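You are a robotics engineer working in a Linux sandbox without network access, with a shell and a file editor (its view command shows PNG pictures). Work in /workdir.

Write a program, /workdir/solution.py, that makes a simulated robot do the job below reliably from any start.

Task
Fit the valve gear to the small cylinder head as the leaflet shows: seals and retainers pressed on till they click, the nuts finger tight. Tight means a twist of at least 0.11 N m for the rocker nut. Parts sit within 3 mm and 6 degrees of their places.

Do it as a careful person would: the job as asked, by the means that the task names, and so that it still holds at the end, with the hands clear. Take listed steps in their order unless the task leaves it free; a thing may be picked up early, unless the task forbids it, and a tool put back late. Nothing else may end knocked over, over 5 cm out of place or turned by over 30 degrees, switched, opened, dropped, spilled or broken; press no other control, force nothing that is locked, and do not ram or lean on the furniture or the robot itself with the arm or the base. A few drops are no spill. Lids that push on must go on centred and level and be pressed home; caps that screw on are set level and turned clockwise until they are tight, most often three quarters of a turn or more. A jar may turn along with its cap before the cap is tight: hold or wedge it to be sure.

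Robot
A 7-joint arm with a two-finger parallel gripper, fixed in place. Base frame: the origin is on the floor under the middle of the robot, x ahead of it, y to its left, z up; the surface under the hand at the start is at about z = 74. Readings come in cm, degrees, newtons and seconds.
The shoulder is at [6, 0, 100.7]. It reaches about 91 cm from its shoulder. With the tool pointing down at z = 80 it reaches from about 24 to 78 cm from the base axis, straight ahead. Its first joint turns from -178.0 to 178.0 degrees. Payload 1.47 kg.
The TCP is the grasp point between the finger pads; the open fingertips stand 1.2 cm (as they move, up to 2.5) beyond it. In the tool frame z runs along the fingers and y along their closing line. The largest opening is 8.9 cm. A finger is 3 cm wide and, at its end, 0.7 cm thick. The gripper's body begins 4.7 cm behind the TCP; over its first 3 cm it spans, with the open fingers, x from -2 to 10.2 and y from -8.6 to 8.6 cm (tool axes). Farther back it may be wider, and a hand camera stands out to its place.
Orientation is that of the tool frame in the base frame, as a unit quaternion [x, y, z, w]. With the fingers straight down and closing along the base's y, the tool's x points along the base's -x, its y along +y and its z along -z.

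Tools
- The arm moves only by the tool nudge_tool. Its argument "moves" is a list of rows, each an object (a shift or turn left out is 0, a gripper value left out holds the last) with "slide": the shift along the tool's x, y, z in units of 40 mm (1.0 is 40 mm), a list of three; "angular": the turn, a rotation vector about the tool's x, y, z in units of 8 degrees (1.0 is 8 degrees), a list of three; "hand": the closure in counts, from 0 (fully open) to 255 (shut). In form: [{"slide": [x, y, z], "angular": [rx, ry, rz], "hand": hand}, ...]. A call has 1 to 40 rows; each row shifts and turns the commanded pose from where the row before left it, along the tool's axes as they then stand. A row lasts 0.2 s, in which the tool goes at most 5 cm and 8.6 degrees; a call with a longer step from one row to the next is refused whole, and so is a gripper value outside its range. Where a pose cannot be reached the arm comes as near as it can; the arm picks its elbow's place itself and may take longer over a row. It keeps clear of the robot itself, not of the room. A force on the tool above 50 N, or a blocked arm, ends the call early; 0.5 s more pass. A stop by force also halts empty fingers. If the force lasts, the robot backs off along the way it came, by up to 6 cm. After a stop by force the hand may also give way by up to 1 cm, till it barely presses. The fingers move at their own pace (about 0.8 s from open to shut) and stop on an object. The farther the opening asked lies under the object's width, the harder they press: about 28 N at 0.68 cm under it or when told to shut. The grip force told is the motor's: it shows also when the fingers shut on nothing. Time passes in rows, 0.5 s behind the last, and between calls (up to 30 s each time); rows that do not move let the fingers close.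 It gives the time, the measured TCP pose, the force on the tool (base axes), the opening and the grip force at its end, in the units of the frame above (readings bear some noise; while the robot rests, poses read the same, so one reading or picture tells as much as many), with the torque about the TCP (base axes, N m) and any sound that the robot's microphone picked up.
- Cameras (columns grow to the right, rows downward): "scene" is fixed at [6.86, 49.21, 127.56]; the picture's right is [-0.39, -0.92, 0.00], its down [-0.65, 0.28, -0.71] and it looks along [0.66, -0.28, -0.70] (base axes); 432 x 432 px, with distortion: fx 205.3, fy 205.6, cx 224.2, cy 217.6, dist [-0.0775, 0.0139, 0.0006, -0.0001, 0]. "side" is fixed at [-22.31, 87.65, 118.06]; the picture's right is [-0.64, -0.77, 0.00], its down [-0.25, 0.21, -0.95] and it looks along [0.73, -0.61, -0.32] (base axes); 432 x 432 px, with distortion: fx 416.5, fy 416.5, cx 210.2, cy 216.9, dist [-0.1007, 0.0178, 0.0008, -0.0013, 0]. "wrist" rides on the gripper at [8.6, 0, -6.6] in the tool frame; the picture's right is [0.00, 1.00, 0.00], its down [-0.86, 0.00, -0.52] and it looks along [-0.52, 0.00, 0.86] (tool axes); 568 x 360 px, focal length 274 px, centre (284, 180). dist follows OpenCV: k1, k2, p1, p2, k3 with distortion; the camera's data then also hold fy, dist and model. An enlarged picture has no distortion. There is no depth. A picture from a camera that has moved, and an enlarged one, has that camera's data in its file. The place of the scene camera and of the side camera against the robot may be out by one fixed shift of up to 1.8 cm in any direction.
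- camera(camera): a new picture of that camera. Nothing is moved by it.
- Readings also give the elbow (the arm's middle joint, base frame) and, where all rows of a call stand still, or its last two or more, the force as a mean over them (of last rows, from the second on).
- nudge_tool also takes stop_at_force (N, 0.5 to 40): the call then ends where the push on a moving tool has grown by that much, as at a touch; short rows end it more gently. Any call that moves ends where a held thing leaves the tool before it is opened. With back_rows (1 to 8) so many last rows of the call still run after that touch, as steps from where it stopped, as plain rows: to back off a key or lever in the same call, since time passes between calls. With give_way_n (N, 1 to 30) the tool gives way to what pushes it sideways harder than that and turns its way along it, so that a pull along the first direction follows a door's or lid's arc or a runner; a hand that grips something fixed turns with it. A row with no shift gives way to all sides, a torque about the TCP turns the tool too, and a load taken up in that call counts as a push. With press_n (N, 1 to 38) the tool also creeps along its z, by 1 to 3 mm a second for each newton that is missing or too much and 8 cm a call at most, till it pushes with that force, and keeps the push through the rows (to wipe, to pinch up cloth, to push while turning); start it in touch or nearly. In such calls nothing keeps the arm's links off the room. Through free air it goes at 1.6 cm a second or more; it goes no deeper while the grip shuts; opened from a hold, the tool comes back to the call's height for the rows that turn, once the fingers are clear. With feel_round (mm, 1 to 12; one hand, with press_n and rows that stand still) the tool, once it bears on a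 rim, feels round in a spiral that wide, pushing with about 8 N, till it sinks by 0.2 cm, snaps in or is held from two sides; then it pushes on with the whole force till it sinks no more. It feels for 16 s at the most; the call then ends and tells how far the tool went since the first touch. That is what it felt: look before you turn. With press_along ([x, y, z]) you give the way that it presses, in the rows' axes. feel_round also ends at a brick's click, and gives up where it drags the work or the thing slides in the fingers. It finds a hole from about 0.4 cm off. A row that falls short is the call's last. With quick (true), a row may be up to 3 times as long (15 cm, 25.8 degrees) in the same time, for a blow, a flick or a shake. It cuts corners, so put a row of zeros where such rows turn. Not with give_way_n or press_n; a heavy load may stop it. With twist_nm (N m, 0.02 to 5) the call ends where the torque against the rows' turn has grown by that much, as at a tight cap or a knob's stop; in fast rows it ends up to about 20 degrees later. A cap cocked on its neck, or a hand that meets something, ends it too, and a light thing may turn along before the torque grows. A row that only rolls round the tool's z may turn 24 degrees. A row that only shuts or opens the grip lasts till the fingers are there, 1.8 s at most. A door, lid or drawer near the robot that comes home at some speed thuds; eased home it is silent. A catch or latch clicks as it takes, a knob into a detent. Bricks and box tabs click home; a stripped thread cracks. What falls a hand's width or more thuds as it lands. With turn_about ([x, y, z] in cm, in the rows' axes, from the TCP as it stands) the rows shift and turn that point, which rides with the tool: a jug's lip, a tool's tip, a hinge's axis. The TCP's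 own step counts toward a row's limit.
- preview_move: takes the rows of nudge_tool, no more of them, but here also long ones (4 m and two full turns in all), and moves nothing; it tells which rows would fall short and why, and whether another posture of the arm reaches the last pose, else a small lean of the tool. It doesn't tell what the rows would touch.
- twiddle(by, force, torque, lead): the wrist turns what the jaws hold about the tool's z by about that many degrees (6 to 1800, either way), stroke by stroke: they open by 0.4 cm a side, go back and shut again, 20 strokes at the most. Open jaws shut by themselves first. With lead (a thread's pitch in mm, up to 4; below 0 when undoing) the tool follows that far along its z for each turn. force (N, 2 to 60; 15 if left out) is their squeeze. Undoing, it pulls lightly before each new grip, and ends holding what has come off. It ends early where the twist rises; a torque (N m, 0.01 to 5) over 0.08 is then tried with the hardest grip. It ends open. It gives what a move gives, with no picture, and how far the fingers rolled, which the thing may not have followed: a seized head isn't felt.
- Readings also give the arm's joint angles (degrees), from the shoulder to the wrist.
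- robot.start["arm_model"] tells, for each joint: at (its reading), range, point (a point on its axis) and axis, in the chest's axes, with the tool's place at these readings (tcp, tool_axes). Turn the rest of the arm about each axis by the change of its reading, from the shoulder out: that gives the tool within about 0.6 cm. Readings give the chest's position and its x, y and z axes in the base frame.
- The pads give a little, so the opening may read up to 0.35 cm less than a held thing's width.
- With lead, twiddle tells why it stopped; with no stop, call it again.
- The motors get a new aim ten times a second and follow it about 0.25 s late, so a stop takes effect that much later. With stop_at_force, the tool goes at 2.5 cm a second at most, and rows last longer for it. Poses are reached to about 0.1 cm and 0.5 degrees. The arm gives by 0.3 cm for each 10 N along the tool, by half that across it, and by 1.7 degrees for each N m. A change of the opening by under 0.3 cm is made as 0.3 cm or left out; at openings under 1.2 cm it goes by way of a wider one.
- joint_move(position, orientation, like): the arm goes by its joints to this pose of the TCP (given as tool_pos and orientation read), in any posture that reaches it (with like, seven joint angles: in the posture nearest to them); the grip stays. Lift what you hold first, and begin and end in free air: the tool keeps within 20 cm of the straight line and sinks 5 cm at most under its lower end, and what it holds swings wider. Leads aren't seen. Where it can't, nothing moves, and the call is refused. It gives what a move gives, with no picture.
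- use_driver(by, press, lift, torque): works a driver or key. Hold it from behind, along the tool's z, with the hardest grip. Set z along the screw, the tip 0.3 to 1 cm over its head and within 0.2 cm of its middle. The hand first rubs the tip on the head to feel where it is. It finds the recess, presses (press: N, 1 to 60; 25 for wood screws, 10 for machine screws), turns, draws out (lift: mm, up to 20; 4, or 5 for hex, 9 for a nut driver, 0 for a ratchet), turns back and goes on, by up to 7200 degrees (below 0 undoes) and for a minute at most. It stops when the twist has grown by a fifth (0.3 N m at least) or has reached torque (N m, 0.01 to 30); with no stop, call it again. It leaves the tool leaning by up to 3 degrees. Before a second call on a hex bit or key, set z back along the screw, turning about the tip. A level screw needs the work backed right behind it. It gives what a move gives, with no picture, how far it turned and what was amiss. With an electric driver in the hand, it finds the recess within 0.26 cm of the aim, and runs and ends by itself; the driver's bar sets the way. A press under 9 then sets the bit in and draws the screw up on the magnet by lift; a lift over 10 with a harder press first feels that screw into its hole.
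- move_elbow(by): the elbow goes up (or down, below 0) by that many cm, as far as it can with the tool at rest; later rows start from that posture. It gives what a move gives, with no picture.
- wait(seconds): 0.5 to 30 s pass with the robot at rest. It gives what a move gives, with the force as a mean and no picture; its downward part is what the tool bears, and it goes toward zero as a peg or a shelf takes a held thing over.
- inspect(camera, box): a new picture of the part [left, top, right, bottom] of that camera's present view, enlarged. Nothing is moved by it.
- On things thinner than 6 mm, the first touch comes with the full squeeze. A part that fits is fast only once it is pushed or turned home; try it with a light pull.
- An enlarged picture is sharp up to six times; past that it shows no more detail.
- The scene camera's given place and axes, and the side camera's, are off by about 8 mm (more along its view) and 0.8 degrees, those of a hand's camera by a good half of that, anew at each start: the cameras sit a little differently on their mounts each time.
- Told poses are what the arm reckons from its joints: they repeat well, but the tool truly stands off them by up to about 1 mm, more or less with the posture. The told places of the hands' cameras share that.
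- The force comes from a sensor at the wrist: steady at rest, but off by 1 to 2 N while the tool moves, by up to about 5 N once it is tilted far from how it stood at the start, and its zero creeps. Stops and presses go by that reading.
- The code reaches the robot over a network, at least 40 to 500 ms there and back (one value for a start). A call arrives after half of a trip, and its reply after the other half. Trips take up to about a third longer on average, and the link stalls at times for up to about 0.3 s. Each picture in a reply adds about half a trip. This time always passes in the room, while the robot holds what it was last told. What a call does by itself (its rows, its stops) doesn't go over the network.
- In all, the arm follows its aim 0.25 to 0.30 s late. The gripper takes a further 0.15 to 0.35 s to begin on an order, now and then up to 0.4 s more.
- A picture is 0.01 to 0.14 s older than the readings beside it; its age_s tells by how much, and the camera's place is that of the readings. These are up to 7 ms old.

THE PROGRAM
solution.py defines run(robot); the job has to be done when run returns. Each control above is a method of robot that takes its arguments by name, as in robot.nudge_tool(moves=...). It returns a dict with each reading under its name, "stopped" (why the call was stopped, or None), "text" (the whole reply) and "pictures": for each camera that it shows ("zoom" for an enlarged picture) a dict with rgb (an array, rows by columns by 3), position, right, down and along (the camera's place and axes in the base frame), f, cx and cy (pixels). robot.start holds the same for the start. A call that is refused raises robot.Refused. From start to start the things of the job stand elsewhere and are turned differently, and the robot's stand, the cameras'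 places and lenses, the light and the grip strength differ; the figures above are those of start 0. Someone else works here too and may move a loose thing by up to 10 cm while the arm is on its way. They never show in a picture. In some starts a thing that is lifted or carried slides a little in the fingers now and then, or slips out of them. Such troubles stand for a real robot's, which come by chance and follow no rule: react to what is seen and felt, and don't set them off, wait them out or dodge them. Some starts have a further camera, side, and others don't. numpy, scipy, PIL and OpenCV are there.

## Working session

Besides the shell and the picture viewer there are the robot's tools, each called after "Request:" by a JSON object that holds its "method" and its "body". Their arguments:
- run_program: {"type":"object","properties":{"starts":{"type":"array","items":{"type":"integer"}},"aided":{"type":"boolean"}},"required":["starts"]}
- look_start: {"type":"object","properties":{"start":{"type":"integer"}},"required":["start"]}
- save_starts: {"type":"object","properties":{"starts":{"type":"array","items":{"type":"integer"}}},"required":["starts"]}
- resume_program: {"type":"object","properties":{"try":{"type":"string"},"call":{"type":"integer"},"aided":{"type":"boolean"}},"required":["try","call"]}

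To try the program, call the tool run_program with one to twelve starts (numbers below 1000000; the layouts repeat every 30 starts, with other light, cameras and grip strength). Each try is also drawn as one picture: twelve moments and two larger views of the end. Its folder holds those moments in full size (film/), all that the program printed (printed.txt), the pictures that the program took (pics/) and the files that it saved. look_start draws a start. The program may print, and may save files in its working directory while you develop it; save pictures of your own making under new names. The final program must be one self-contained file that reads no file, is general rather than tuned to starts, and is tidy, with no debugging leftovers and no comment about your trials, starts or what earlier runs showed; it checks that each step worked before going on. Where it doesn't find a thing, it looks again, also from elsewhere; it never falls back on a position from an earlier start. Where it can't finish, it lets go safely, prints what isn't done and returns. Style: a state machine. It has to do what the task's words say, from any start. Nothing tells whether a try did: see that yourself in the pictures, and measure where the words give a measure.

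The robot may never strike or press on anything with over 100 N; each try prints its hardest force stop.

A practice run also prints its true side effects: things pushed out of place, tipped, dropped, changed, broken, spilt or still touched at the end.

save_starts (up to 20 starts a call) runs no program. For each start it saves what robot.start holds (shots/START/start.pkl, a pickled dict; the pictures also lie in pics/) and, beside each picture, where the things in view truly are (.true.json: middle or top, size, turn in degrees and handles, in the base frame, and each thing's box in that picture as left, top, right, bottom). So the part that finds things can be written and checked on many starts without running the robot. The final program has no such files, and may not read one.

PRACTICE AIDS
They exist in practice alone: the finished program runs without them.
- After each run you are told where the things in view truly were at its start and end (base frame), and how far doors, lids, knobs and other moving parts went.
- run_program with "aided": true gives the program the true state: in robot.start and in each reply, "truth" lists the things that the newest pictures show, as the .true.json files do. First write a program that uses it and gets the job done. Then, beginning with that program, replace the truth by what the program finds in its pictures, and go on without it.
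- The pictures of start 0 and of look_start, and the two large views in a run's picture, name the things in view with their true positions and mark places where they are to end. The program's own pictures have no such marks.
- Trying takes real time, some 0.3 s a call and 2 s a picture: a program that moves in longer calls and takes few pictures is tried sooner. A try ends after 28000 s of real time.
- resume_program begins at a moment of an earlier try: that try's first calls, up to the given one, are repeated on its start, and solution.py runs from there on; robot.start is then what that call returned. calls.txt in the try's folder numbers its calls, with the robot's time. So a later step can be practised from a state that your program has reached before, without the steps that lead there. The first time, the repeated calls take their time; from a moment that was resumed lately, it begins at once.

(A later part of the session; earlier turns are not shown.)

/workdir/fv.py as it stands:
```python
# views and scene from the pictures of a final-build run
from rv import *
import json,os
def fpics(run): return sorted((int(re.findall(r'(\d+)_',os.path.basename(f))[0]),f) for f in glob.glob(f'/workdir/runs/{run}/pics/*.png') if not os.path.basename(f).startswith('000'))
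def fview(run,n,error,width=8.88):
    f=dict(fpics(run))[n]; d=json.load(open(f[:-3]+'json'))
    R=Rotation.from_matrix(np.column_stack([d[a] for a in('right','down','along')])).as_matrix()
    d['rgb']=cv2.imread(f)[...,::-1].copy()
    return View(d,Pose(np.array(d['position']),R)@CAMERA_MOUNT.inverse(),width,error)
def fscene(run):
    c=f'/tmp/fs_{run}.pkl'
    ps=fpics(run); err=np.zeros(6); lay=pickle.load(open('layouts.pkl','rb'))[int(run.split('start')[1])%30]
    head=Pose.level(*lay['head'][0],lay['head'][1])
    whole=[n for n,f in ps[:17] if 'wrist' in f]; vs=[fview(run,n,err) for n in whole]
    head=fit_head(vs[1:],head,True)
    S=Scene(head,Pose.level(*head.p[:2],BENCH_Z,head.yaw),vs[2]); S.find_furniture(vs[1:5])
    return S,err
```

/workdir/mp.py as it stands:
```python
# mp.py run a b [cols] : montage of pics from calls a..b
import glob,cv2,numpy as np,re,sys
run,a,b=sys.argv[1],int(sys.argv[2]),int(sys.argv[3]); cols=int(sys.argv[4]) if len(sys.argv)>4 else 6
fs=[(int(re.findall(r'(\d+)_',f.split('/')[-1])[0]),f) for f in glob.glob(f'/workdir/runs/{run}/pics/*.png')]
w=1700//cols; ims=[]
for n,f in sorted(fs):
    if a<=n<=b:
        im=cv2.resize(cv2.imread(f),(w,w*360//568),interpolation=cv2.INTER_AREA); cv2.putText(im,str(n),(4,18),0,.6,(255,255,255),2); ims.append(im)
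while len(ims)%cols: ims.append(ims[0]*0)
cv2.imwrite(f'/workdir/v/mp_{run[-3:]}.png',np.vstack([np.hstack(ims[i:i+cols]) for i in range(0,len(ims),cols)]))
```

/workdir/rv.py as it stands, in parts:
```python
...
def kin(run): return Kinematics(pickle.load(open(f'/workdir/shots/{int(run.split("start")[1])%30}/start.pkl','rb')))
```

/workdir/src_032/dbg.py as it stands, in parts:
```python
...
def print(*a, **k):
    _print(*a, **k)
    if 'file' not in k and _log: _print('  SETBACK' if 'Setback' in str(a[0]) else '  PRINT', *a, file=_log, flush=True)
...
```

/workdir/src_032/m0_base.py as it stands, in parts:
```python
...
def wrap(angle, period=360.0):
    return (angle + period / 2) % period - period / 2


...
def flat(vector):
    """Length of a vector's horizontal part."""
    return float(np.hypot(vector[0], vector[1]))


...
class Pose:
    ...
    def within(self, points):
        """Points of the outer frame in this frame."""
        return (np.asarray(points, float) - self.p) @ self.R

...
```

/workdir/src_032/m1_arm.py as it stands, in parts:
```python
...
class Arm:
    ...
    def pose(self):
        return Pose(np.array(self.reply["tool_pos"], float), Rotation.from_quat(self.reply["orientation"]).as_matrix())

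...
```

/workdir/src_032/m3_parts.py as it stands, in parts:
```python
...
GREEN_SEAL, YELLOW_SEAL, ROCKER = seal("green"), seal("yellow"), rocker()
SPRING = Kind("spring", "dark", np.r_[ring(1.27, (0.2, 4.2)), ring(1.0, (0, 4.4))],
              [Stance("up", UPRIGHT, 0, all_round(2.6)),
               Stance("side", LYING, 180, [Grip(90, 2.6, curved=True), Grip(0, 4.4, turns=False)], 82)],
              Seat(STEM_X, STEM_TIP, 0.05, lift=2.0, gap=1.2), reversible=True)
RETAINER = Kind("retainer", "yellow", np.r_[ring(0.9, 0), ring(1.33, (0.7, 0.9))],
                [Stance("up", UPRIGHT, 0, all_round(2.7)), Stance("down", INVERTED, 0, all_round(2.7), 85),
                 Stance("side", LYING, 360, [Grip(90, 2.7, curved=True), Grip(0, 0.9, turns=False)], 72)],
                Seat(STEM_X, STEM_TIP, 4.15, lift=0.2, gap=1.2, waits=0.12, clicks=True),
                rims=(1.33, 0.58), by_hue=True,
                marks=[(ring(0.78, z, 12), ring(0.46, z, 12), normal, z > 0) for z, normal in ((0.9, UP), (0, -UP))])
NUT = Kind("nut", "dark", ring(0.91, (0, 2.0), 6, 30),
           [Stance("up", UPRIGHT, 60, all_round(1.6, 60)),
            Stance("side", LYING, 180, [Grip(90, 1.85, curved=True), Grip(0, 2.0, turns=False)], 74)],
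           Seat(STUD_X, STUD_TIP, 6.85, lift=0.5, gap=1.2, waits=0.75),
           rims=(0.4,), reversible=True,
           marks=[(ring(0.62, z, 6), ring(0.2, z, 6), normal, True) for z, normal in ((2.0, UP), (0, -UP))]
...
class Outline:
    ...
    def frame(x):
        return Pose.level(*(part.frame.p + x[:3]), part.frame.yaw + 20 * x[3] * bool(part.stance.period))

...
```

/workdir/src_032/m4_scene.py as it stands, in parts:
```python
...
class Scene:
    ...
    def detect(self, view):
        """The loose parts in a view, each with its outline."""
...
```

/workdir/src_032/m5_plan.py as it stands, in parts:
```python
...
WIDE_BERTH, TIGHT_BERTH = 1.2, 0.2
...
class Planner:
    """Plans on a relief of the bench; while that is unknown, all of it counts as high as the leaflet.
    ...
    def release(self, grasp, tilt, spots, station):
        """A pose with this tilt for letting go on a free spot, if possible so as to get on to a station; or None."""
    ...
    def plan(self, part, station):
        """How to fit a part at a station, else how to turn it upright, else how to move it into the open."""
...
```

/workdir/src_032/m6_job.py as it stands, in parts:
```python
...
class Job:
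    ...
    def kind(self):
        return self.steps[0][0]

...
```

View /workdir/runs/033_start243/film.png

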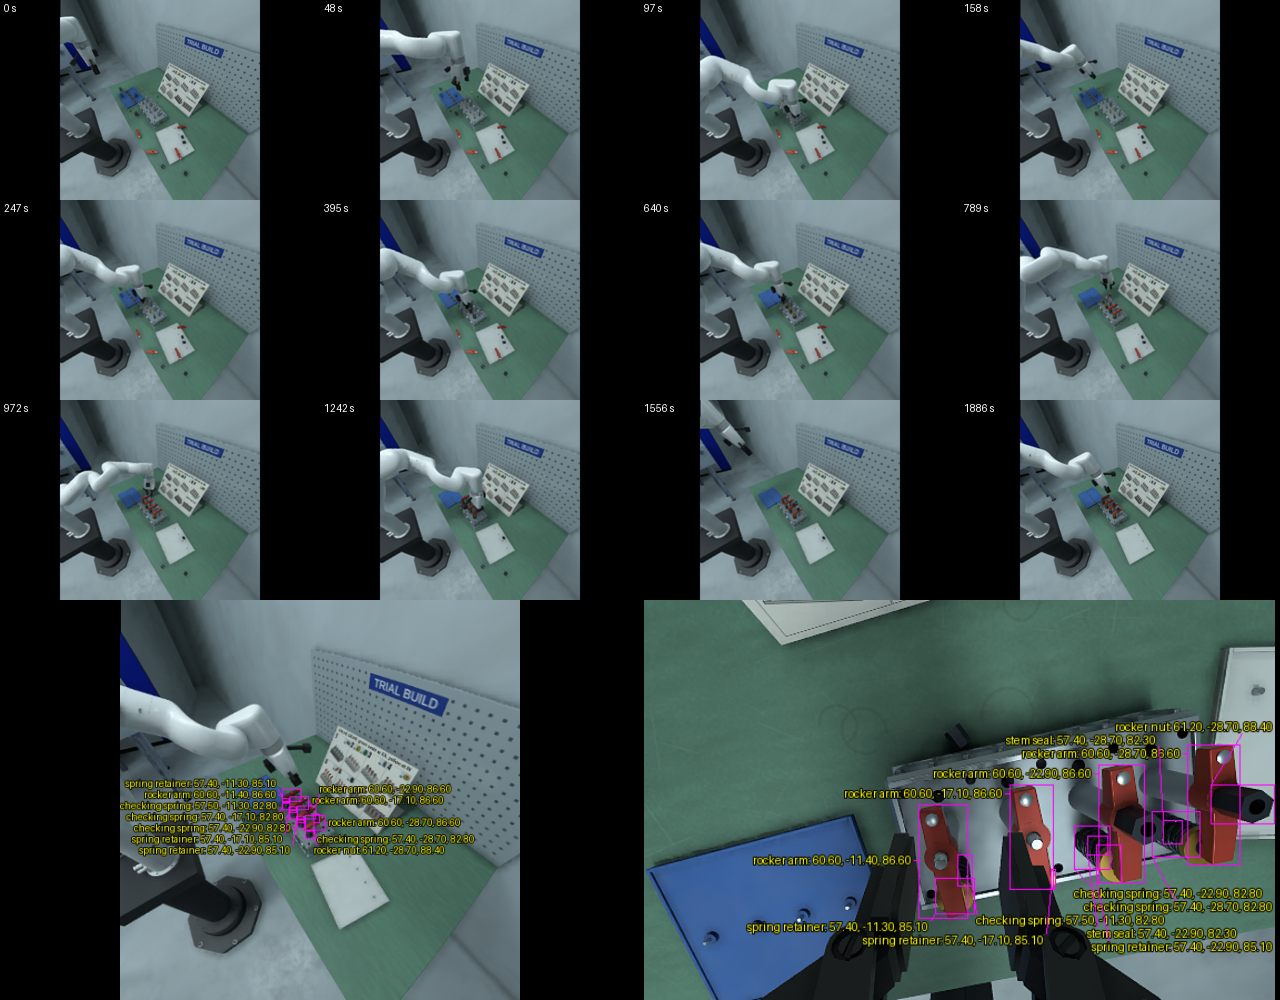

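View /workdir/v/g1.png

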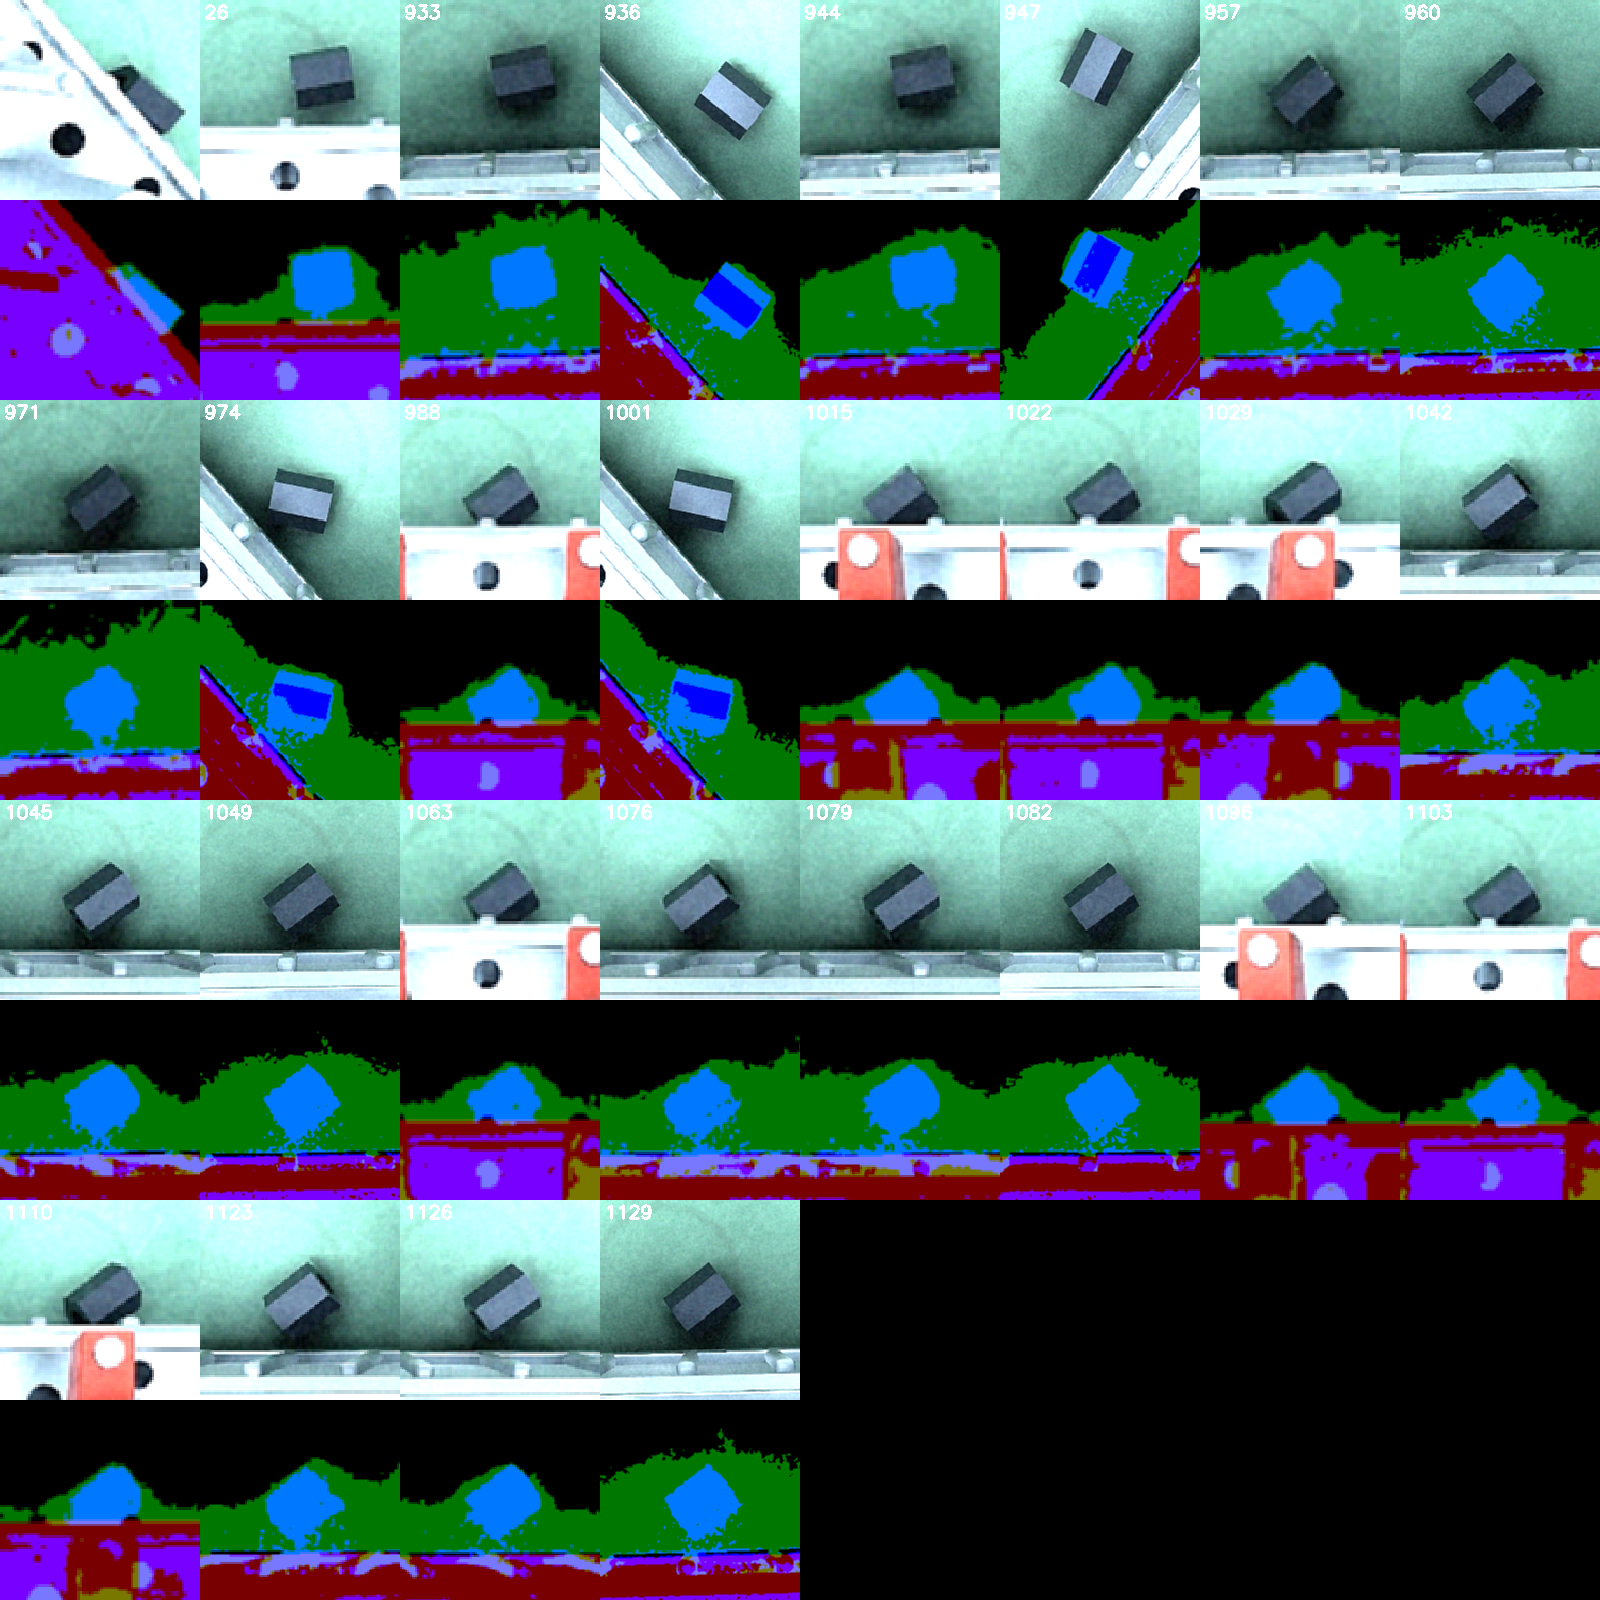

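```bash
cd /workdir && python3 mp.py 033_start254 925 1010 6; sed -n '880,975p' runs/033_start254/calls.txt | awk '{printf "%s %s %s | ", $1,$2,$4}'; echo; cat t_reg.py t_cmp.py
```

```text
880 2100.0 nudge_tool | 881 2102.4 joint_move | 882 2103.5 nudge_tool | 883 2108.0 nudge_tool | 884 2109.7 nudge_tool | 885 2111.9 nudge_tool | 886 2113.6 nudge_tool | 887 2115.9 joint_move | 888 2117.5 wait | 889 2118.0 inspect | 890 2119.8 joint_move | 891 2121.2 wait | 892 2121.6 inspect | 893 2124.0 nudge_tool | 894 2126.5 joint_move | 895 2127.7 nudge_tool | 896 2132.3 nudge_tool | 897 2134.4 nudge_tool | 898 2136.2 nudge_tool | 899 2137.8 nudge_tool | 900 2140.0 joint_move | 901 2141.5 wait | 902 2141.9 inspect | 903 2144.9 joint_move | 904 2146.3 wait | 905 2146.7 inspect | 906 2148.8 joint_move | 907 2150.2 wait | 908 2150.6 camera | 909 2152.2 wait | 910 2152.7 inspect | 911 2154.3 wait | 912 2154.7 inspect | 913 2157.1 joint_move | 914 2158.5 wait | 915 2158.9 camera | 916 2160.6 wait | 917 2161.1 inspect | 918 2162.7 wait | 919 2163.2 inspect | 920 2165.5 joint_move | 921 2167.0 wait | 922 2167.4 camera | 923 2169.1 wait | 924 2169.5 inspect | 925 2171.1 wait | 926 2171.5 inspect | 927 2174.0 joint_move | 928 2175.4 wait | 929 2175.8 camera | 930 2179.2 joint_move | 931 2180.6 wait | 932 2181.0 inspect | 933 2183.5 joint_move | 934 2184.9 wait | 935 2185.4 camera | 936 2187.0 wait | 937 2187.4 inspect | 938 2189.2 wait | 939 2189.6 inspect | 940 2192.0 joint_move | 941 2193.4 wait | 942 2193.9 camera | 943 2195.5 wait | 944 2195.9 inspect | 945 2197.5 wait | 946 2197.9 inspect | 947 2199.9 joint_move | 948 2201.3 wait | 949 2201.8 camera | 950 2203.3 wait | 951 2203.8 inspect | 952 2205.4 wait | 953 2205.9 inspect | 954 2207.9 joint_move | 955 2209.3 wait | 956 2209.8 camera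 | 957 2211.4 wait | 958 2211.8 inspect | 959 2213.5 wait | 960 2213.9 inspect | 961 2216.2 joint_move | 962 2217.8 wait | 963 2218.3 camera | 964 2219.9 wait | 965 2220.3 inspect | 966 2221.9 wait | 967 2222.3 inspect | 968 2225.1 joint_move | 969 2226.5 wait | 970 2226.9 camera | 971 2229.1 joint_move | 972 2230.5 wait | 973 2230.9 inspect | 974 2233.5 joint_move | 975 2235.1 wait | 
# detection regression: python3 t_reg.py out.pkl k n
from rv import *
import os
k,n=int(sys.argv[2]),int(sys.argv[3]); out={}
runs=sorted(os.path.basename(d) for d in glob.glob('runs/026_*'))+['030_start151','030_start153','030_start160','030_start179']
for run in runs[k::n]:
    ps=pics(run,'examine')[::4]+pics(run,'pick')[1::5]+[p for p in pics(run,'survey') if p[2]>0][:6:2]
    for pic,step,half in ps:
        try: v=view(run,pic); S=scene(run,pic)
        except Exception as e: continue
        out[run,pic]=[(p.kind.name,p.stance.name,p.frame.p.round(3).tolist(),round(p.frame.yaw,1),round(p.misfit,3),p.sure) for p,o in S.detect(v)]
pickle.dump(out,open(sys.argv[1],'wb')); print(len(out))
import pickle,numpy as np
A={**pickle.load(open('/tmp/a0.pkl','rb')),**pickle.load(open('/tmp/a1.pkl','rb'))};B={**pickle.load(open('/tmp/b0.pkl','rb')),**pickle.load(open('/tmp/b1.pkl','rb'))}
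ds=[];n=0
for k in A:
    a,b=list(A[k]),list(B[k])
    for p in a[:]:
        n+=1
        m=[q for q in b if q[:2]==p[:2] and np.linalg.norm(np.subtract(p[2],q[2]))<0.25]
        if m: a.remove(p); b.remove(m[0]); ds.append((np.linalg.norm(np.subtract(p[2],m[0][2])),m[0][4]-p[4],p[0]))
    if a or b: print(k,a,'->',b)
print(n)
for name in sorted({d[2] for d in ds}):
    d=np.array([x[:2] for x in ds if x[2]==name]); print(name,len(d),np.percentile(d[:,0],[50,90,99,100]).round(3),d[:,1].mean().round(4))
```

```bash
cd /workdir && export OMP_NUM_THREADS=1 OPENBLAS_NUM_THREADS=1 && sed -n '858,906p' runs/033_start254/calls.txt | awk '{printf "%s %s %s | ", $1,$2,$4}'; echo; head -3 runs/033_start254/calls.txt; cat > t_g2.py <<'E'
from fv import *
run='033_start254'
S,err=fscene(run)
for i in range(4): S.stacks[i]=[GREEN_SEAL,SPRING,RETAINER,ROCKER]+[NUT]*(i<3)
K=kin(run)
P=np.array([48.6,40.9,74.8])
for n,tr in ((936,0),(947,1),(960,2)):
    v=fview(run,n,err)
    p=[p for p,_ in S.detect(v) if flat(p.frame.p-P)<2.5][0]; p.tries=tr
    S.parts=[p]
    print(n,p.kind.name,S.head.within(p.frame.p),wrap(p.frame.yaw-S.head.yaw,180),p.misfit)
    for b in (WIDE_BERTH,TIGHT_BERTH):
        t=time.time(); pl=Planner(K,S,p,b).plan(p,3)
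        if pl: g=pl.grasp; print('  ',b,round(time.time()-t,1),g.width,g.opening,wrap(g.yaw-S.head.yaw),g.tilt,S.head.within(g.pose.p),pl.tilt,pl.release and S.head.within(pl.release.p))
        else: print('  ',b,None)
E
python3 t_g2.py; python3 mp.py 033_start243 700 1130 9; ls runs/033_start243/pics | wc -l
```

```text
858 2061.2 nudge_tool | 859 2063.7 joint_move | 860 2064.8 nudge_tool | 861 2068.2 nudge_tool | 862 2069.5 nudge_tool | 863 2071.7 joint_move | 864 2073.2 wait | 865 2073.5 inspect | 866 2076.4 joint_move | 867 2077.8 wait | 868 2078.3 inspect | 869 2080.3 nudge_tool | 870 2082.7 joint_move | 871 2083.9 nudge_tool | 872 2087.2 nudge_tool | 873 2088.6 nudge_tool | 874 2090.8 joint_move | 875 2092.2 wait | 876 2092.7 inspect | 877 2095.5 joint_move | 878 2097.0 wait | 879 2097.4 inspect | 880 2100.0 nudge_tool | 881 2102.4 joint_move | 882 2103.5 nudge_tool | 883 2108.0 nudge_tool | 884 2109.7 nudge_tool | 885 2111.9 nudge_tool | 886 2113.6 nudge_tool | 887 2115.9 joint_move | 888 2117.5 wait | 889 2118.0 inspect | 890 2119.8 joint_move | 891 2121.2 wait | 892 2121.6 inspect | 893 2124.0 nudge_tool | 894 2126.5 joint_move | 895 2127.7 nudge_tool | 896 2132.3 nudge_tool | 897 2134.4 nudge_tool | 898 2136.2 nudge_tool | 899 2137.8 nudge_tool | 900 2140.0 joint_move | 901 2141.5 wait | 902 2141.9 inspect | 903 2144.9 joint_move | 904 2146.3 wait | 905 2146.7 inspect | 906 2148.8 joint_move | 
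1 1.0 s nudge_tool
2 3.8 s joint_move
3 5.3 s wait
936 nut [ 9.1  -1.2  -6.59] -78.83843562900026 0.08762545289521594
   1.2 0.3 2.0 3.3 11.161564370999741 -20 [ 8.97 -1.22 -3.51] -20 [ 10.39 -14.47  -3.51]
   0.2 0.3 2.0 3.3 11.161564370999741 -20 [ 9.85 -1.05 -3.59] -20 [ 11.16 -14.    -3.59]
947 nut [ 9.09 -1.23 -6.59] -80.20989162372726 0.036292975746042476
   1.2 0.7 2.0 3.3 9.790108376272741 -20 [ 8.96 -1.25 -3.51] -20 [  8.94 -20.28  -3.51]
   0.2 0.8 2.0 3.3 9.790108376272741 -20 [ 9.84 -1.1  -3.59] -20 [  9.33 -21.09  -3.59]
960 nut [ 8.51 -0.64 -6.59] -48.25702367178278 0.19696911961417807
   1.2 0.3 1.85 3.6942808564816927 -28.257023671782775 -20 [ 9.98 -1.43 -3.58] -20 [13.03 -8.21 -3.59]
   0.2 0.3 2.0 3.3 41.742976328217225 -20 [ 9.75  0.47 -3.58] -20 [ 11.93 -13.54  -3.59]
400
```

View /workdir/v/mp_243.png

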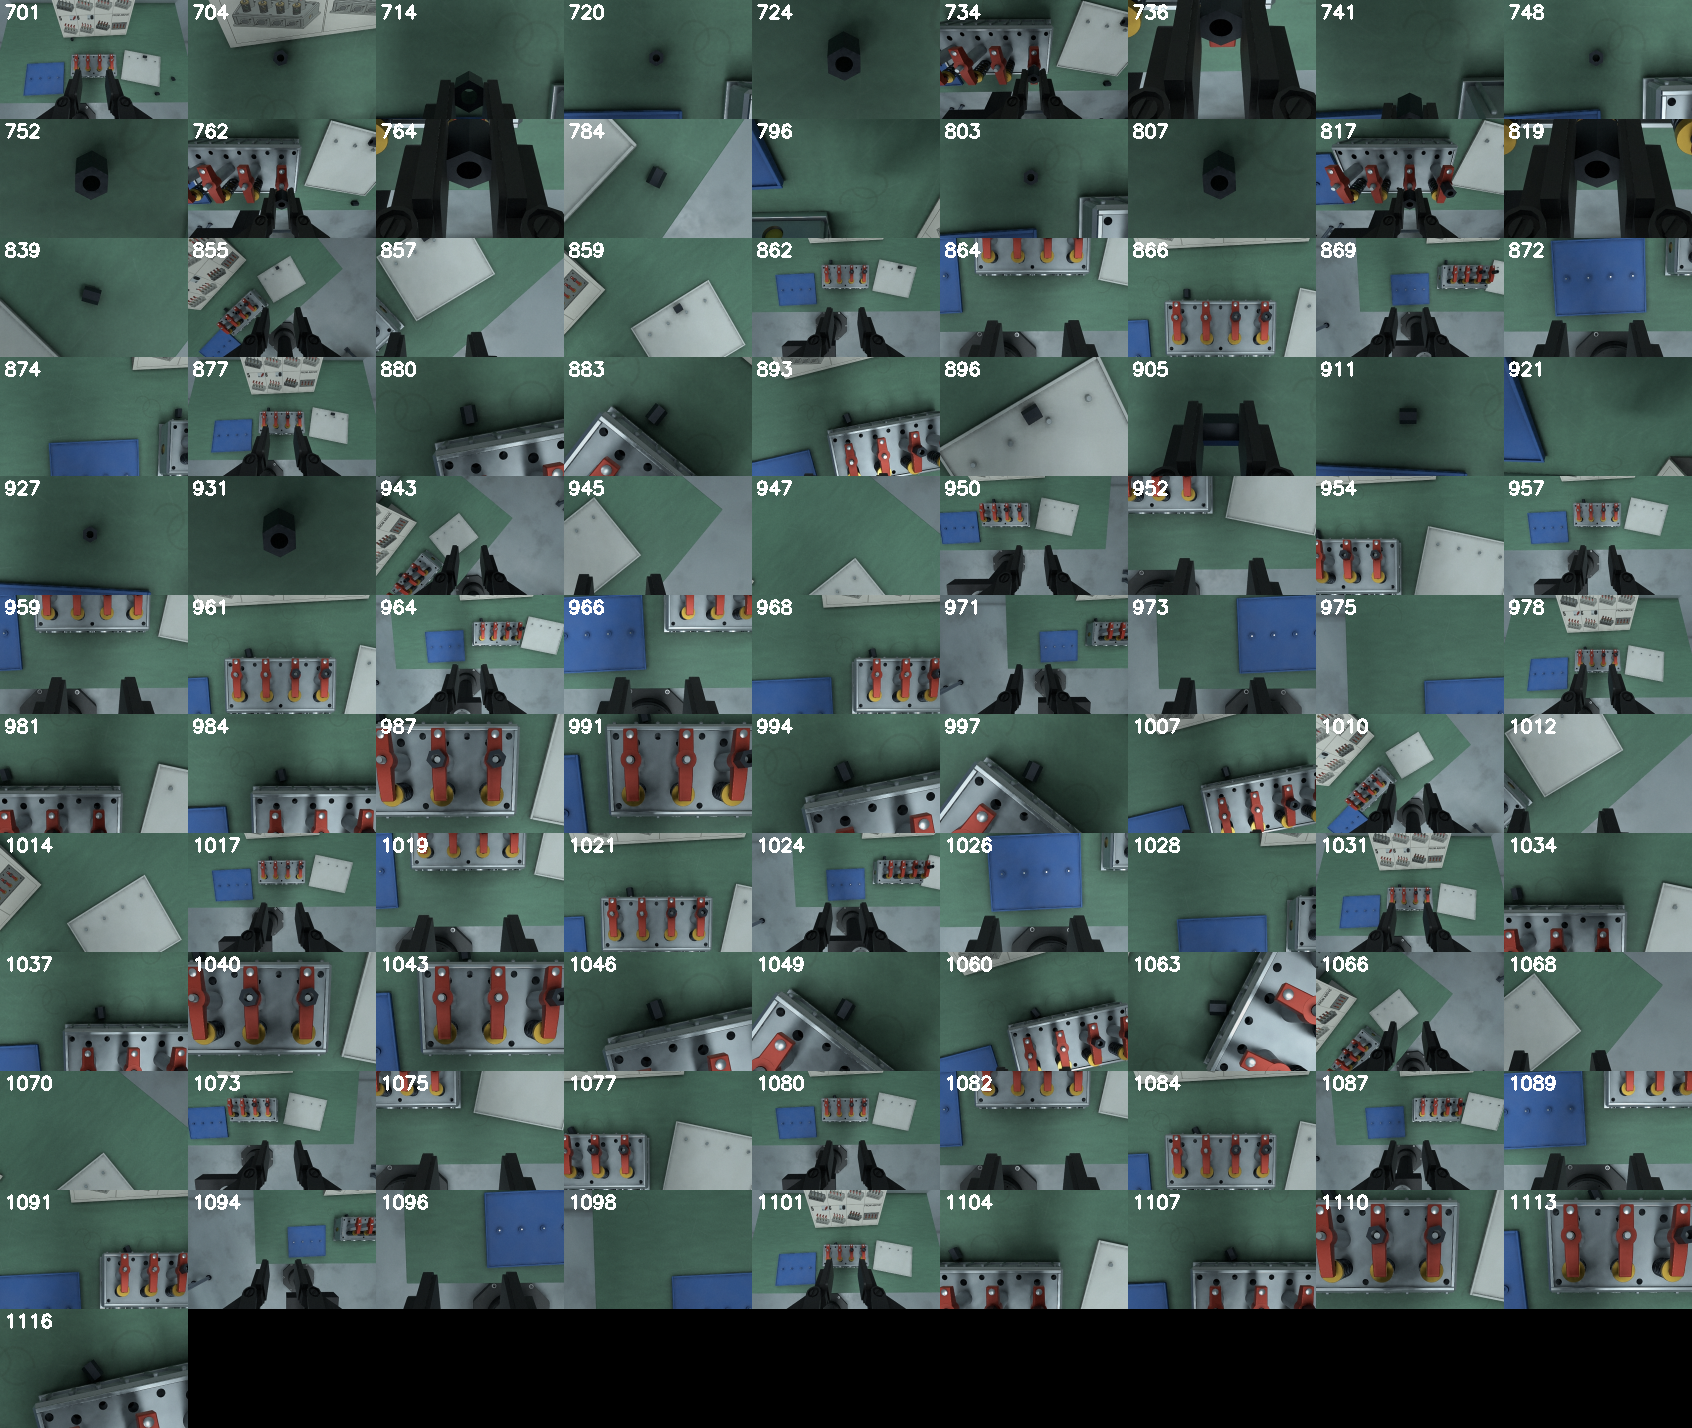

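```bash
cd /workdir && cat src/dbg.py src/x.py; cat t_slips.py; cat t_carry.py
```

```text
# ======== DEV ONLY ========
import pickle as _pk, time as _tm, traceback as _tb
np.set_printoptions(suppress=True, linewidth=200, precision=2)
_log = None
def L(*a):
    print(*a, file=_log, flush=True)
def _name(st): return getattr(st, '__name__', str(st))
_J = {}
def _hf(p):
    j = _J['j']
    return np.round(j.head.within(p), 2) if j.head is not None else np.round(p, 2)
def _desc(p): return f"{p.kind.name}/{p.stance.name} at{np.round(_J['j'].scene.bench.within(p.frame.p),2)} yaw{p.frame.yaw:.0f} mf{p.misfit:.2f} tr{p.tries}"
class _Spy:
    def __init__(s, robot): s.r = robot; s.start = robot.start; s.Refused = robot.Refused; s.n = 0; s.pics = 0; s.truth = []
    def __getattr__(s, name):
        def call(**k):
            try: r = getattr(s.r, name)(**k)
            except s.r.Refused as e:
                L('    REFUSED', name, str(e)[:200], np.round(k.get('like', 0)), 'from', _J['j'].arm.joints); raise
            s.n += 1
            if 'truth' in r and r.get('pictures'): s.truth = r['truth']
            if name in ('camera', 'inspect'): s.pics += 1; return r
            opts = {a: b for a, b in k.items() if a not in ('moves', 'position', 'orientation', 'like')}
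            if name == 'nudge_tool' and 'hand' in k['moves'][0]: opts['hand'] = round(8.88 * (1 - k['moves'][0]['hand'] / 255), 2)
            ex = {a: r[a] for a in ('heard', 'fingers rolled', 'the tool went since the first touch') if r.get(a) is not None}
            if r.get('stopped'): ex['stop'] = r['stopped'][:110]
            if name == 'joint_move': ex['dq'] = int(np.abs(np.array(r['joint angles']) - k['like']).max())
            if name != 'wait' or ex: L(f"    c{s.n} t{r['time']} {name[:5]}{opts or ''} p{_hf(np.array(r['tool_pos']))} w{r['width']} F{r['ft_force']} {ex or ''}")
            return r
        return call
_view0 = Camera.view
def _view(self, point=None, half=0.0):
    v = _view0(self, point, half); n = self.robot.pics
    L(f"    pic{n} half{half:.1f}")
    _pk.dump(dict(rgb=cv2.imencode('.png', v.rgb)[1], f=v.f, c=v.centre, tool=(v.tool.p, v.tool.R), width=v.width, error=v.error.copy(), truth=self.robot.truth, state=_J.get('state')), open(f'v{n:03d}.pkl', 'wb'))
    return v
Camera.view = _view
_top0 = find_top
def find_top(view, pose, kind, reach):
    p, st = _top0(view, pose, kind, reach); L(f"    find_top {kind.name} shift(tool){view.tool.R.T @ (p.p - pose.p)} strength {st:.2f}"); return p, st
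_fh0 = fit_head
def fit_head(views, head, calibrate=False):
    h = _fh0(views, head, calibrate)
    L('    fit_head', None if h is None else (h.p.round(2), round(h.yaw, 2), 'shift', head.within(h.p).round(2), [len(find_holes(v, h)[0]) for v in views]), views[0].error if calibrate else ''); return h
_up0 = Scene.update
def _up(self, view):
    f = _up0(self, view)
    if _J.get('state') != 'survey': L('    sees', '; '.join(_desc(p) for p, _ in f))
    return f
Scene.update = _up
_me0 = Scene.measure
def _me(self, view, part):
    r = _me0(self, view, part); L('    measure', r and (_desc(r), round(wrap(r.frame.yaw - self.head.yaw), 1))); return r
Scene.measure = _me
def _dump(job):
    sc = job.scene
    d = lambda p: (p.kind.name, p.kind.stances.index(p.stance), p.frame.p, p.frame.yaw, p.misfit, 25 * p.sure, p.tries)
    return dict(head=(job.head.p, job.head.yaw), bench=(sc.bench.p, sc.bench.yaw), colour=sc.bench_colour, front=sc.front, sides=sc.sides, trays={k: d(v) for k, v in sc.trays.items()}, leaflet=sc.leaflet and d(sc.leaflet), parts=[d(p) for p in sc.parts], stacks=[[k.name for k in st] for st in sc.stacks], error=job.camera.error.copy(), slants=job.camera.slants, left=len(job.steps), joints=job.arm.joints)
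_print = print
def print(*a, **k):
    _print(*a, **k)
    if 'file' not in k and _log: _print('  SETBACK' if 'Setback' in str(a[0]) else '  PRINT', *a, file=_log, flush=True)
TIME_CAP, CALL_CAP = 3300, 1700
def run(robot):
    global _log
    _log = open('log.txt', 'w'); spy = _Spy(robot); job = _J['j'] = Job(spy)
    state = job.find_head; dumps = []
    if 'PREPARE' in globals(): state = PREPARE(job) or state
    t_first = robot.start['time']
    while state:
        if job.arm.reply['time'] - t_first > TIME_CAP or spy.n > CALL_CAP: print('DEV CAP reached'); break
        _J['state'] = was = _name(state); t0 = _tm.process_time()
        L(f"== {was} c{spy.n} step{20 - len(job.steps)} visits{job.visits.total()}")
        if job.scene and was in ('examine', 'bring', 'recover', 'set_down'):
            dumps.append((spy.n, spy.pics, _dump(job))); _pk.dump(dumps, open('scenes.pkl', 'wb'))
            if was == 'examine': L('    part', _desc(job.part))
        try:
            state = job.advance(state)
            if was == 'survey' and job.scene:
                sc = job.scene
                L('    scene', sc.front, sc.sides, [_desc(t) for t in sc.trays.values()], sc.leaflet and _desc(sc.leaflet), [sum(p.kind is k for p in sc.parts) for k in KINDS])
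            if _name(state) == 'pick':
                g = job.plan.grasp; rel = job.plan.release
                L(f"    plan tilt{g.tilt} yaw{wrap(g.yaw - bearing(g.pose.p - job.shoulder)):.0f} r{flat(g.pose.p - job.shoulder):.0f} w{g.width} {g.part.stance.name} op{g.opening:.1f} held{g.held.p}", rel and f"-> {_hf(rel.p)} tilt{np.degrees(np.arcsin(rel.R[2, 0])):.0f}")
        except Exception:
            L(_tb.format_exc()); raise
        if _tm.process_time() - t0 > 6: L(f'    cpu {_tm.process_time() - t0:.1f}')
        if 'STOP' in globals() and STOP(job, state): break
    L('END', len(job.steps)); _print('END left', len(job.steps), 'calls', spy.n, 'pics', spy.pics, 't', job.arm.reply['time'])
TIME_CAP, MOST_STATES = 1900, 40
_T = {}
def PREPARE(job):
    job.steps = [(GREEN_SEAL, 0), (YELLOW_SEAL, 1), (SPRING, 1), (RETAINER, 0), (RETAINER, 2), (RETAINER, 3), (ROCKER, 0), (ROCKER, 2), (NUT, 1), (NUT, 3), (SPRING, 2)]
    _T['rng'] = np.random.default_rng(int(abs(np.sum(job.robot.start['pictures']['wrist']['rgb']))) % 100000)
def _drop(job):
    arm, r = job.arm, _T['rng']; _T['dropped'] = True
    for p in job.scene.parts:
        if p.kind.colour == job.kind.colour: p.tries += 40
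    far = flat(arm.pose.p - job.head.p) > 22
    if r.random() < 0.55 or not far:
        L('HOOK DROP', job.kind.name, 'lift', _hf(arm.pose.p)); arm.rise(-r.uniform(0, 6)); arm.grip(arm.width + 0.6)
    else:
        L('HOOK DROP', job.kind.name, 'carry', _hf(arm.pose.p))
        d = 2.6 * heading(bearing(job.head.p - arm.pose.p)) + 1.0 * UP
        rows = [{'slide': (arm.aim.R.T @ d / 4).tolist()} for _ in range(4)]
        rows[0]['hand'] = float(255 * (1 - min(arm.width + 0.8, OPEN) / OPEN))
        arm.note(job.robot.nudge_tool(moves=rows))
    arm.settle(); arm.rise(3.0); arm.grip(0)
    raise Setback('forced drop')
def _next(job, ok):
    for p in job.scene.parts:
        if p.kind.colour == job.kind.colour and _T.get('dropped'):
            p.tries = p.tries - 40 if p.tries >= 40 else p.tries + 80 * (not ok)
    _T['dropped'] = False; job.steps.pop(0); job.visits.clear(); job.scene.misses.clear()
    return job.choose if job.steps else None
_set0, _choose0 = Job.set_down, Job.choose
def _set(self):
    if not _T.get('dropped') and not self.in_the_way and _T['rng'].random() < 0.4: _drop(self)
    return _set0(self)
def _bring(self):
    if not _T.get('dropped'): _drop(self)
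    L('HOOK RECOVERED', self.kind.name, self.visits[self.pick], 'picks')
    for y in sorted((22, -22, 32, -32), key=lambda y: abs(y - self.scene.bench.within(self.arm.pose.p)[1])):
        p = self.scene.bench.out([self.scene.front - 7, y, 16])
        if self.travel(Pose(p, hand_axes(bearing(p - self.shoulder))), self.planner()): break
    self.let_go()
    return _next(self, True)
def _choose(self):
    nxt = _choose0(self)
    if nxt == self.examine and self.part.tries >= 40:
        return self.survey if self.visits[self.survey] < 3 else self.give_up('lost')
    return nxt
def _give(self, reason):
    L('HOOK FAIL', self.kind.name, reason)
    if self.grasp: self.let_go()
    return _next(self, False)
_bring.__name__ = 'bring'; _set.__name__ = 'set_down'; _choose.__name__ = 'choose'
Job.bring, Job.set_down, Job.choose, Job.give_up = _bring, _set, _choose, _give
_print0 = _print
def _print(*a, **k):
    if 'file' in k or 'END' in str(a[0]): _print0(*a, **k)
import sys,re,glob,collections
rows=[]
for d in sorted(glob.glob('runs/02[1-9]_*')+glob.glob('runs/03*')):
    try: lines=open(d+'/log.txt').read().split('\n')
    except: continue
    plan=None; n=0; out=[]; state=''; part=''; lifted=None
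    for i,l in enumerate(lines):
        if l.startswith('== '): state=l.split()[1]
        if l.startswith('    part '): part=l.split(' at')[0].strip()[5:]
        if l.startswith('    plan '): plan=l.split()[1]
        if state=='pick' and "'hand': 0.0" in l:
            n+=1; t0=float(re.search(r' t([\d.]+) ',l).group(1)); rows.append([d,part,plan,0]); done=False
        m=re.search(r' t([\d.]+) .* w0\.0 ',l)
        if m and rows and rows[-1][0]==d and not done and "'hand'" not in l and state in('pick','bring','set_down','thread'):
            done=True; rows[-1][3]=1; out.append(f"#{n} {part} {plan} {state} +{float(m.group(1))-t0:.0f}s")
    print(d[5:],n,'picks;',' | '.join(out))
c=collections.Counter((r[2]!='tilt0',r[3]) for r in rows); print(c)
import sim,rv,sys
from rv import *
j0=sim.Fake.joint_move
REC=[]
def jm(s,position,orientation,like):
    if s.held is not None:
        S=s.job.scene
        P=np.array([S.bench.within(s.K.forward(q)[0].p) for q in np.linspace(s.q,like,12)])
        d=np.linalg.norm(np.diff(P,axis=0),axis=1)
        REC.append((s.state,P[1:],d,S.front))
    return j0(s,position,orientation,like)
sim.Fake.joint_move=jm
for l in sys.argv[1:]:
    REC.clear(); sim.simulate(int(l),0,1)
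    P=np.concatenate([r[1] for r in REC]); d=np.concatenate([r[2] for r in REC]); f=REC[0][3]
    print('   carry total %.0f; z>24: %.0f; z>30: %.0f; within 6 of edge %.0f; off bench %.0f; over head %.0f'%(d.sum(),d[P[:,2]>24].sum(),d[P[:,2]>30].sum(),d[P[:,0]<f+6].sum(),d[P[:,0]<f].sum(),d[(abs(P[:,0])<6)&(abs(P[:,1])<13)].sum()))
```

```bash
cd /workdir && export OMP_NUM_THREADS=1 OPENBLAS_NUM_THREADS=1 && cat > t_g3.py <<'E'
import sys,re,glob,json
from fv import *
run=sys.argv[1]; a,b=int(sys.argv[2]),int(sys.argv[3])
calls=[l.split() for l in open(f'runs/{run}/calls.txt')]
ps=fpics(run); pc=[i for i,c in enumerate(calls) if c[3] in('camera','inspect')]
print(len(ps),len(pc))
S,err=fscene(run)
m={i:n for i,(n,f) in zip(pc,ps)}
on=False
for i,c in enumerate(calls):
    if i in m and m[i]>=a: on=True
    if on:
        if i in m:
            v=fview(run,m[i],err); print(f'[{c[0]} pic{m[i]} {S.head.within(v.tool.p).round(1)} yaw{wrap(v.tool.yaw-S.head.yaw-180):.0f}]')
        elif c[3]!='wait': print(f'{c[3][:5]}{float(c[1])-float(calls[i-1][1]):.1f}',end=' ')
    if i in m and m[i]>=b: break
E
python3 t_g3.py 033_start243 839 943; python3 t_g3.py 033_start243 994 1010;  python3 t_g3.py 033_start243 1046 1063; python3 t_slips.py | grep -v "picks; $" | cut -c1-250
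```

```text
197 197
[775 pic839 [-11.1 -42.9  15.3] yaw124]
nudge2.2 joint1.5 nudge1.0 nudge4.3 nudge1.3 nudge1.5 joint1.9 joint1.6 joint1.5 nudge2.3 nudge1.1 joint2.9 [791 pic855 [ -7.8 -22.7  39.6] yaw137]
[793 pic857 [ -7.8 -22.7  39.6] yaw137]
[795 pic859 [ -7.8 -22.7  39.6] yaw137]
joint1.9 [798 pic862 [-10.6   0.1  39.5] yaw180]
[800 pic864 [-10.6   0.1  39.5] yaw180]
[802 pic866 [-10.6   0.1  39.5] yaw180]
joint2.8 [805 pic869 [-10.7  30.   39.6] yaw-180]
[807 pic872 [-10.7  30.   39.6] yaw-180]
[809 pic874 [-10.7  30.   39.6] yaw-180]
joint3.0 [812 pic877 [-9.6  0.1 39. ] yaw-180]
joint2.8 [815 pic880 [ 3.3  9.6 15.3] yaw169]
joint4.3 [818 pic883 [ 4.6  4.6 15.3] yaw-141]
nudge2.0 joint2.2 nudge0.9 nudge4.4 nudge1.7 nudge2.1 nudge1.4 joint2.2 [828 pic893 [ 3.4  9.4 27.3] yaw170]
joint2.0 [831 pic896 [  1.3 -28.1  16.1] yaw139]
nudge1.8 joint1.9 nudge1.0 nudge4.5 nudge1.3 nudge1.4 joint2.3 [840 pic905 [ 8.3 26.3  5.8] yaw-174]
nudge4.5 nudge1.4 nudge1.3 joint1.7 [846 pic911 [ 3.2 25.7 15.3] yaw-174]
nudge1.3 joint3.3 nudge0.9 nudge4.3 nudge1.3 nudge1.4 joint4.8 [855 pic921 [ 9.  28.2  5.6] yaw-84]
nudge4.6 nudge1.3 nudge1.5 joint2.3 [861 pic927 [ 3.2 25.7 15.5] yaw-174]
nudge1.7 joint1.6 [865 pic931 [ 9.1 26.6  5.6] yaw-177]
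nudge1.3 nudge4.5 nudge1.6 nudge1.3 joint2.2 nudge1.3 nudge3.8 joint2.7 [877 pic943 [-10.2 -32.4  38. ] yaw130]
197 197
[927 pic994 [ 2.7  8.9 15.3] yaw169]
joint3.5 [930 pic997 [ 3.9  4.1 15.3] yaw-141]
nudge2.7 joint2.3 nudge1.7 nudge4.4 nudge2.2 nudge1.5 nudge1.3 joint2.5 [940 pic1007 [ 2.8  9.  27.3] yaw169]
joint2.6 [943 pic1010 [ -7.7 -22.6  39.6] yaw137]
197 197
[979 pic1046 [ 2.7  7.8 15.3] yaw168]
joint3.4 [982 pic1049 [ 3.9  2.9 15.3] yaw-142]
nudge3.7 joint1.9 nudge1.7 nudge4.3 nudge1.7 nudge1.9 nudge1.5 joint2.1 [992 pic1060 [ 2.9  7.8 27.2] yaw168]
joint2.5 [995 pic1063 [ 5.  11.3 16.7] yaw117]
023_start32 11 picks; #11 spring/up tilt0 pick +1s
023_start40 47 picks; #8 spring/up tilt0 bring +3s | #15 retainer/up tilt0 pick +1s | #19 retainer/up tilt0 bring +3s | #39 nut/side tilt0 pick +2s
023_start43 43 picks; #24 rocker arm/up tilt0 pick +2s
023_start53 33 picks; #22 rocker arm/up tilt0 set_down +17s
023_start57 23 picks; #19 rocker arm/up tilt0 pick +2s
025_start1 6 picks; #2 rocker arm/up tilt20 pick +1s | #3 rocker arm/up tilt50 pick +1s | #5 nut/side tilt20 pick +1s
025_start10 4 picks; #2 nut/side tilt20 set_down +9s
026_start63 34 picks; #11 retainer/up tilt0 bring +3s | #15 rocker arm/up tilt0 bring +4s
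029_start125 13 picks; #10 retainer/up tilt0 set_down +40s
029_start126 24 picks; #10 retainer/up tilt0 bring +3s | #15 rocker arm/up tilt0 pick +1s
029_start131 14 picks; #11 retainer/up tilt0 set_down +41s
029_start132 33 picks; #13 retainer/up tilt0 pick +1s | #30 nut/side tilt20 set_down +4s
029_start134 36 picks; #35 nut/up tilt0 pick +2s
029_start142 19 picks; #18 retainer/up tilt0 pick +1s
029_start144 36 picks; #17 rocker arm/up tilt0 pick +1s | #33 nut/side tilt45 set_down +5s
030_start150 39 picks; #5 green seal/up tilt0 pick +1s | #17 retainer/up tilt0 pick +1s | #23 rocker arm/up tilt0 set_down +4s
030_start153 44 picks; #20 yellow seal/down tilt0 set_down +6s | #37 nut/side tilt35 pick +2s
030_start170 32 picks; #32 spring/side tilt50 set_down +5s
030_start179 29 picks; #2 green seal/down tilt50 set_down +4s | #10 retainer/down tilt50 pick +1s
032_start218 37 picks; #24 rocker arm/up tilt0 pick +1s | #31 nut/side tilt0 set_down +8s
032_start219 28 picks; #16 rocker arm/up tilt20 set_down +4s | #25 nut/side tilt35 set_down +5s | #26 nut/side tilt0 set_down +4s
032_start229 37 picks; #8 spring/up tilt35 pick +2s | #9 spring/up tilt20 set_down +3s | #24 rocker arm/up tilt0 pick +2s
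032_start234 30 picks; #20 rocker arm/up tilt0 pick +2s | #28 nut/side tilt45 set_down +12s
Counter({(False, 0): 1444, (True, 0): 553, (False, 1): 27, (True, 1): 15})
```

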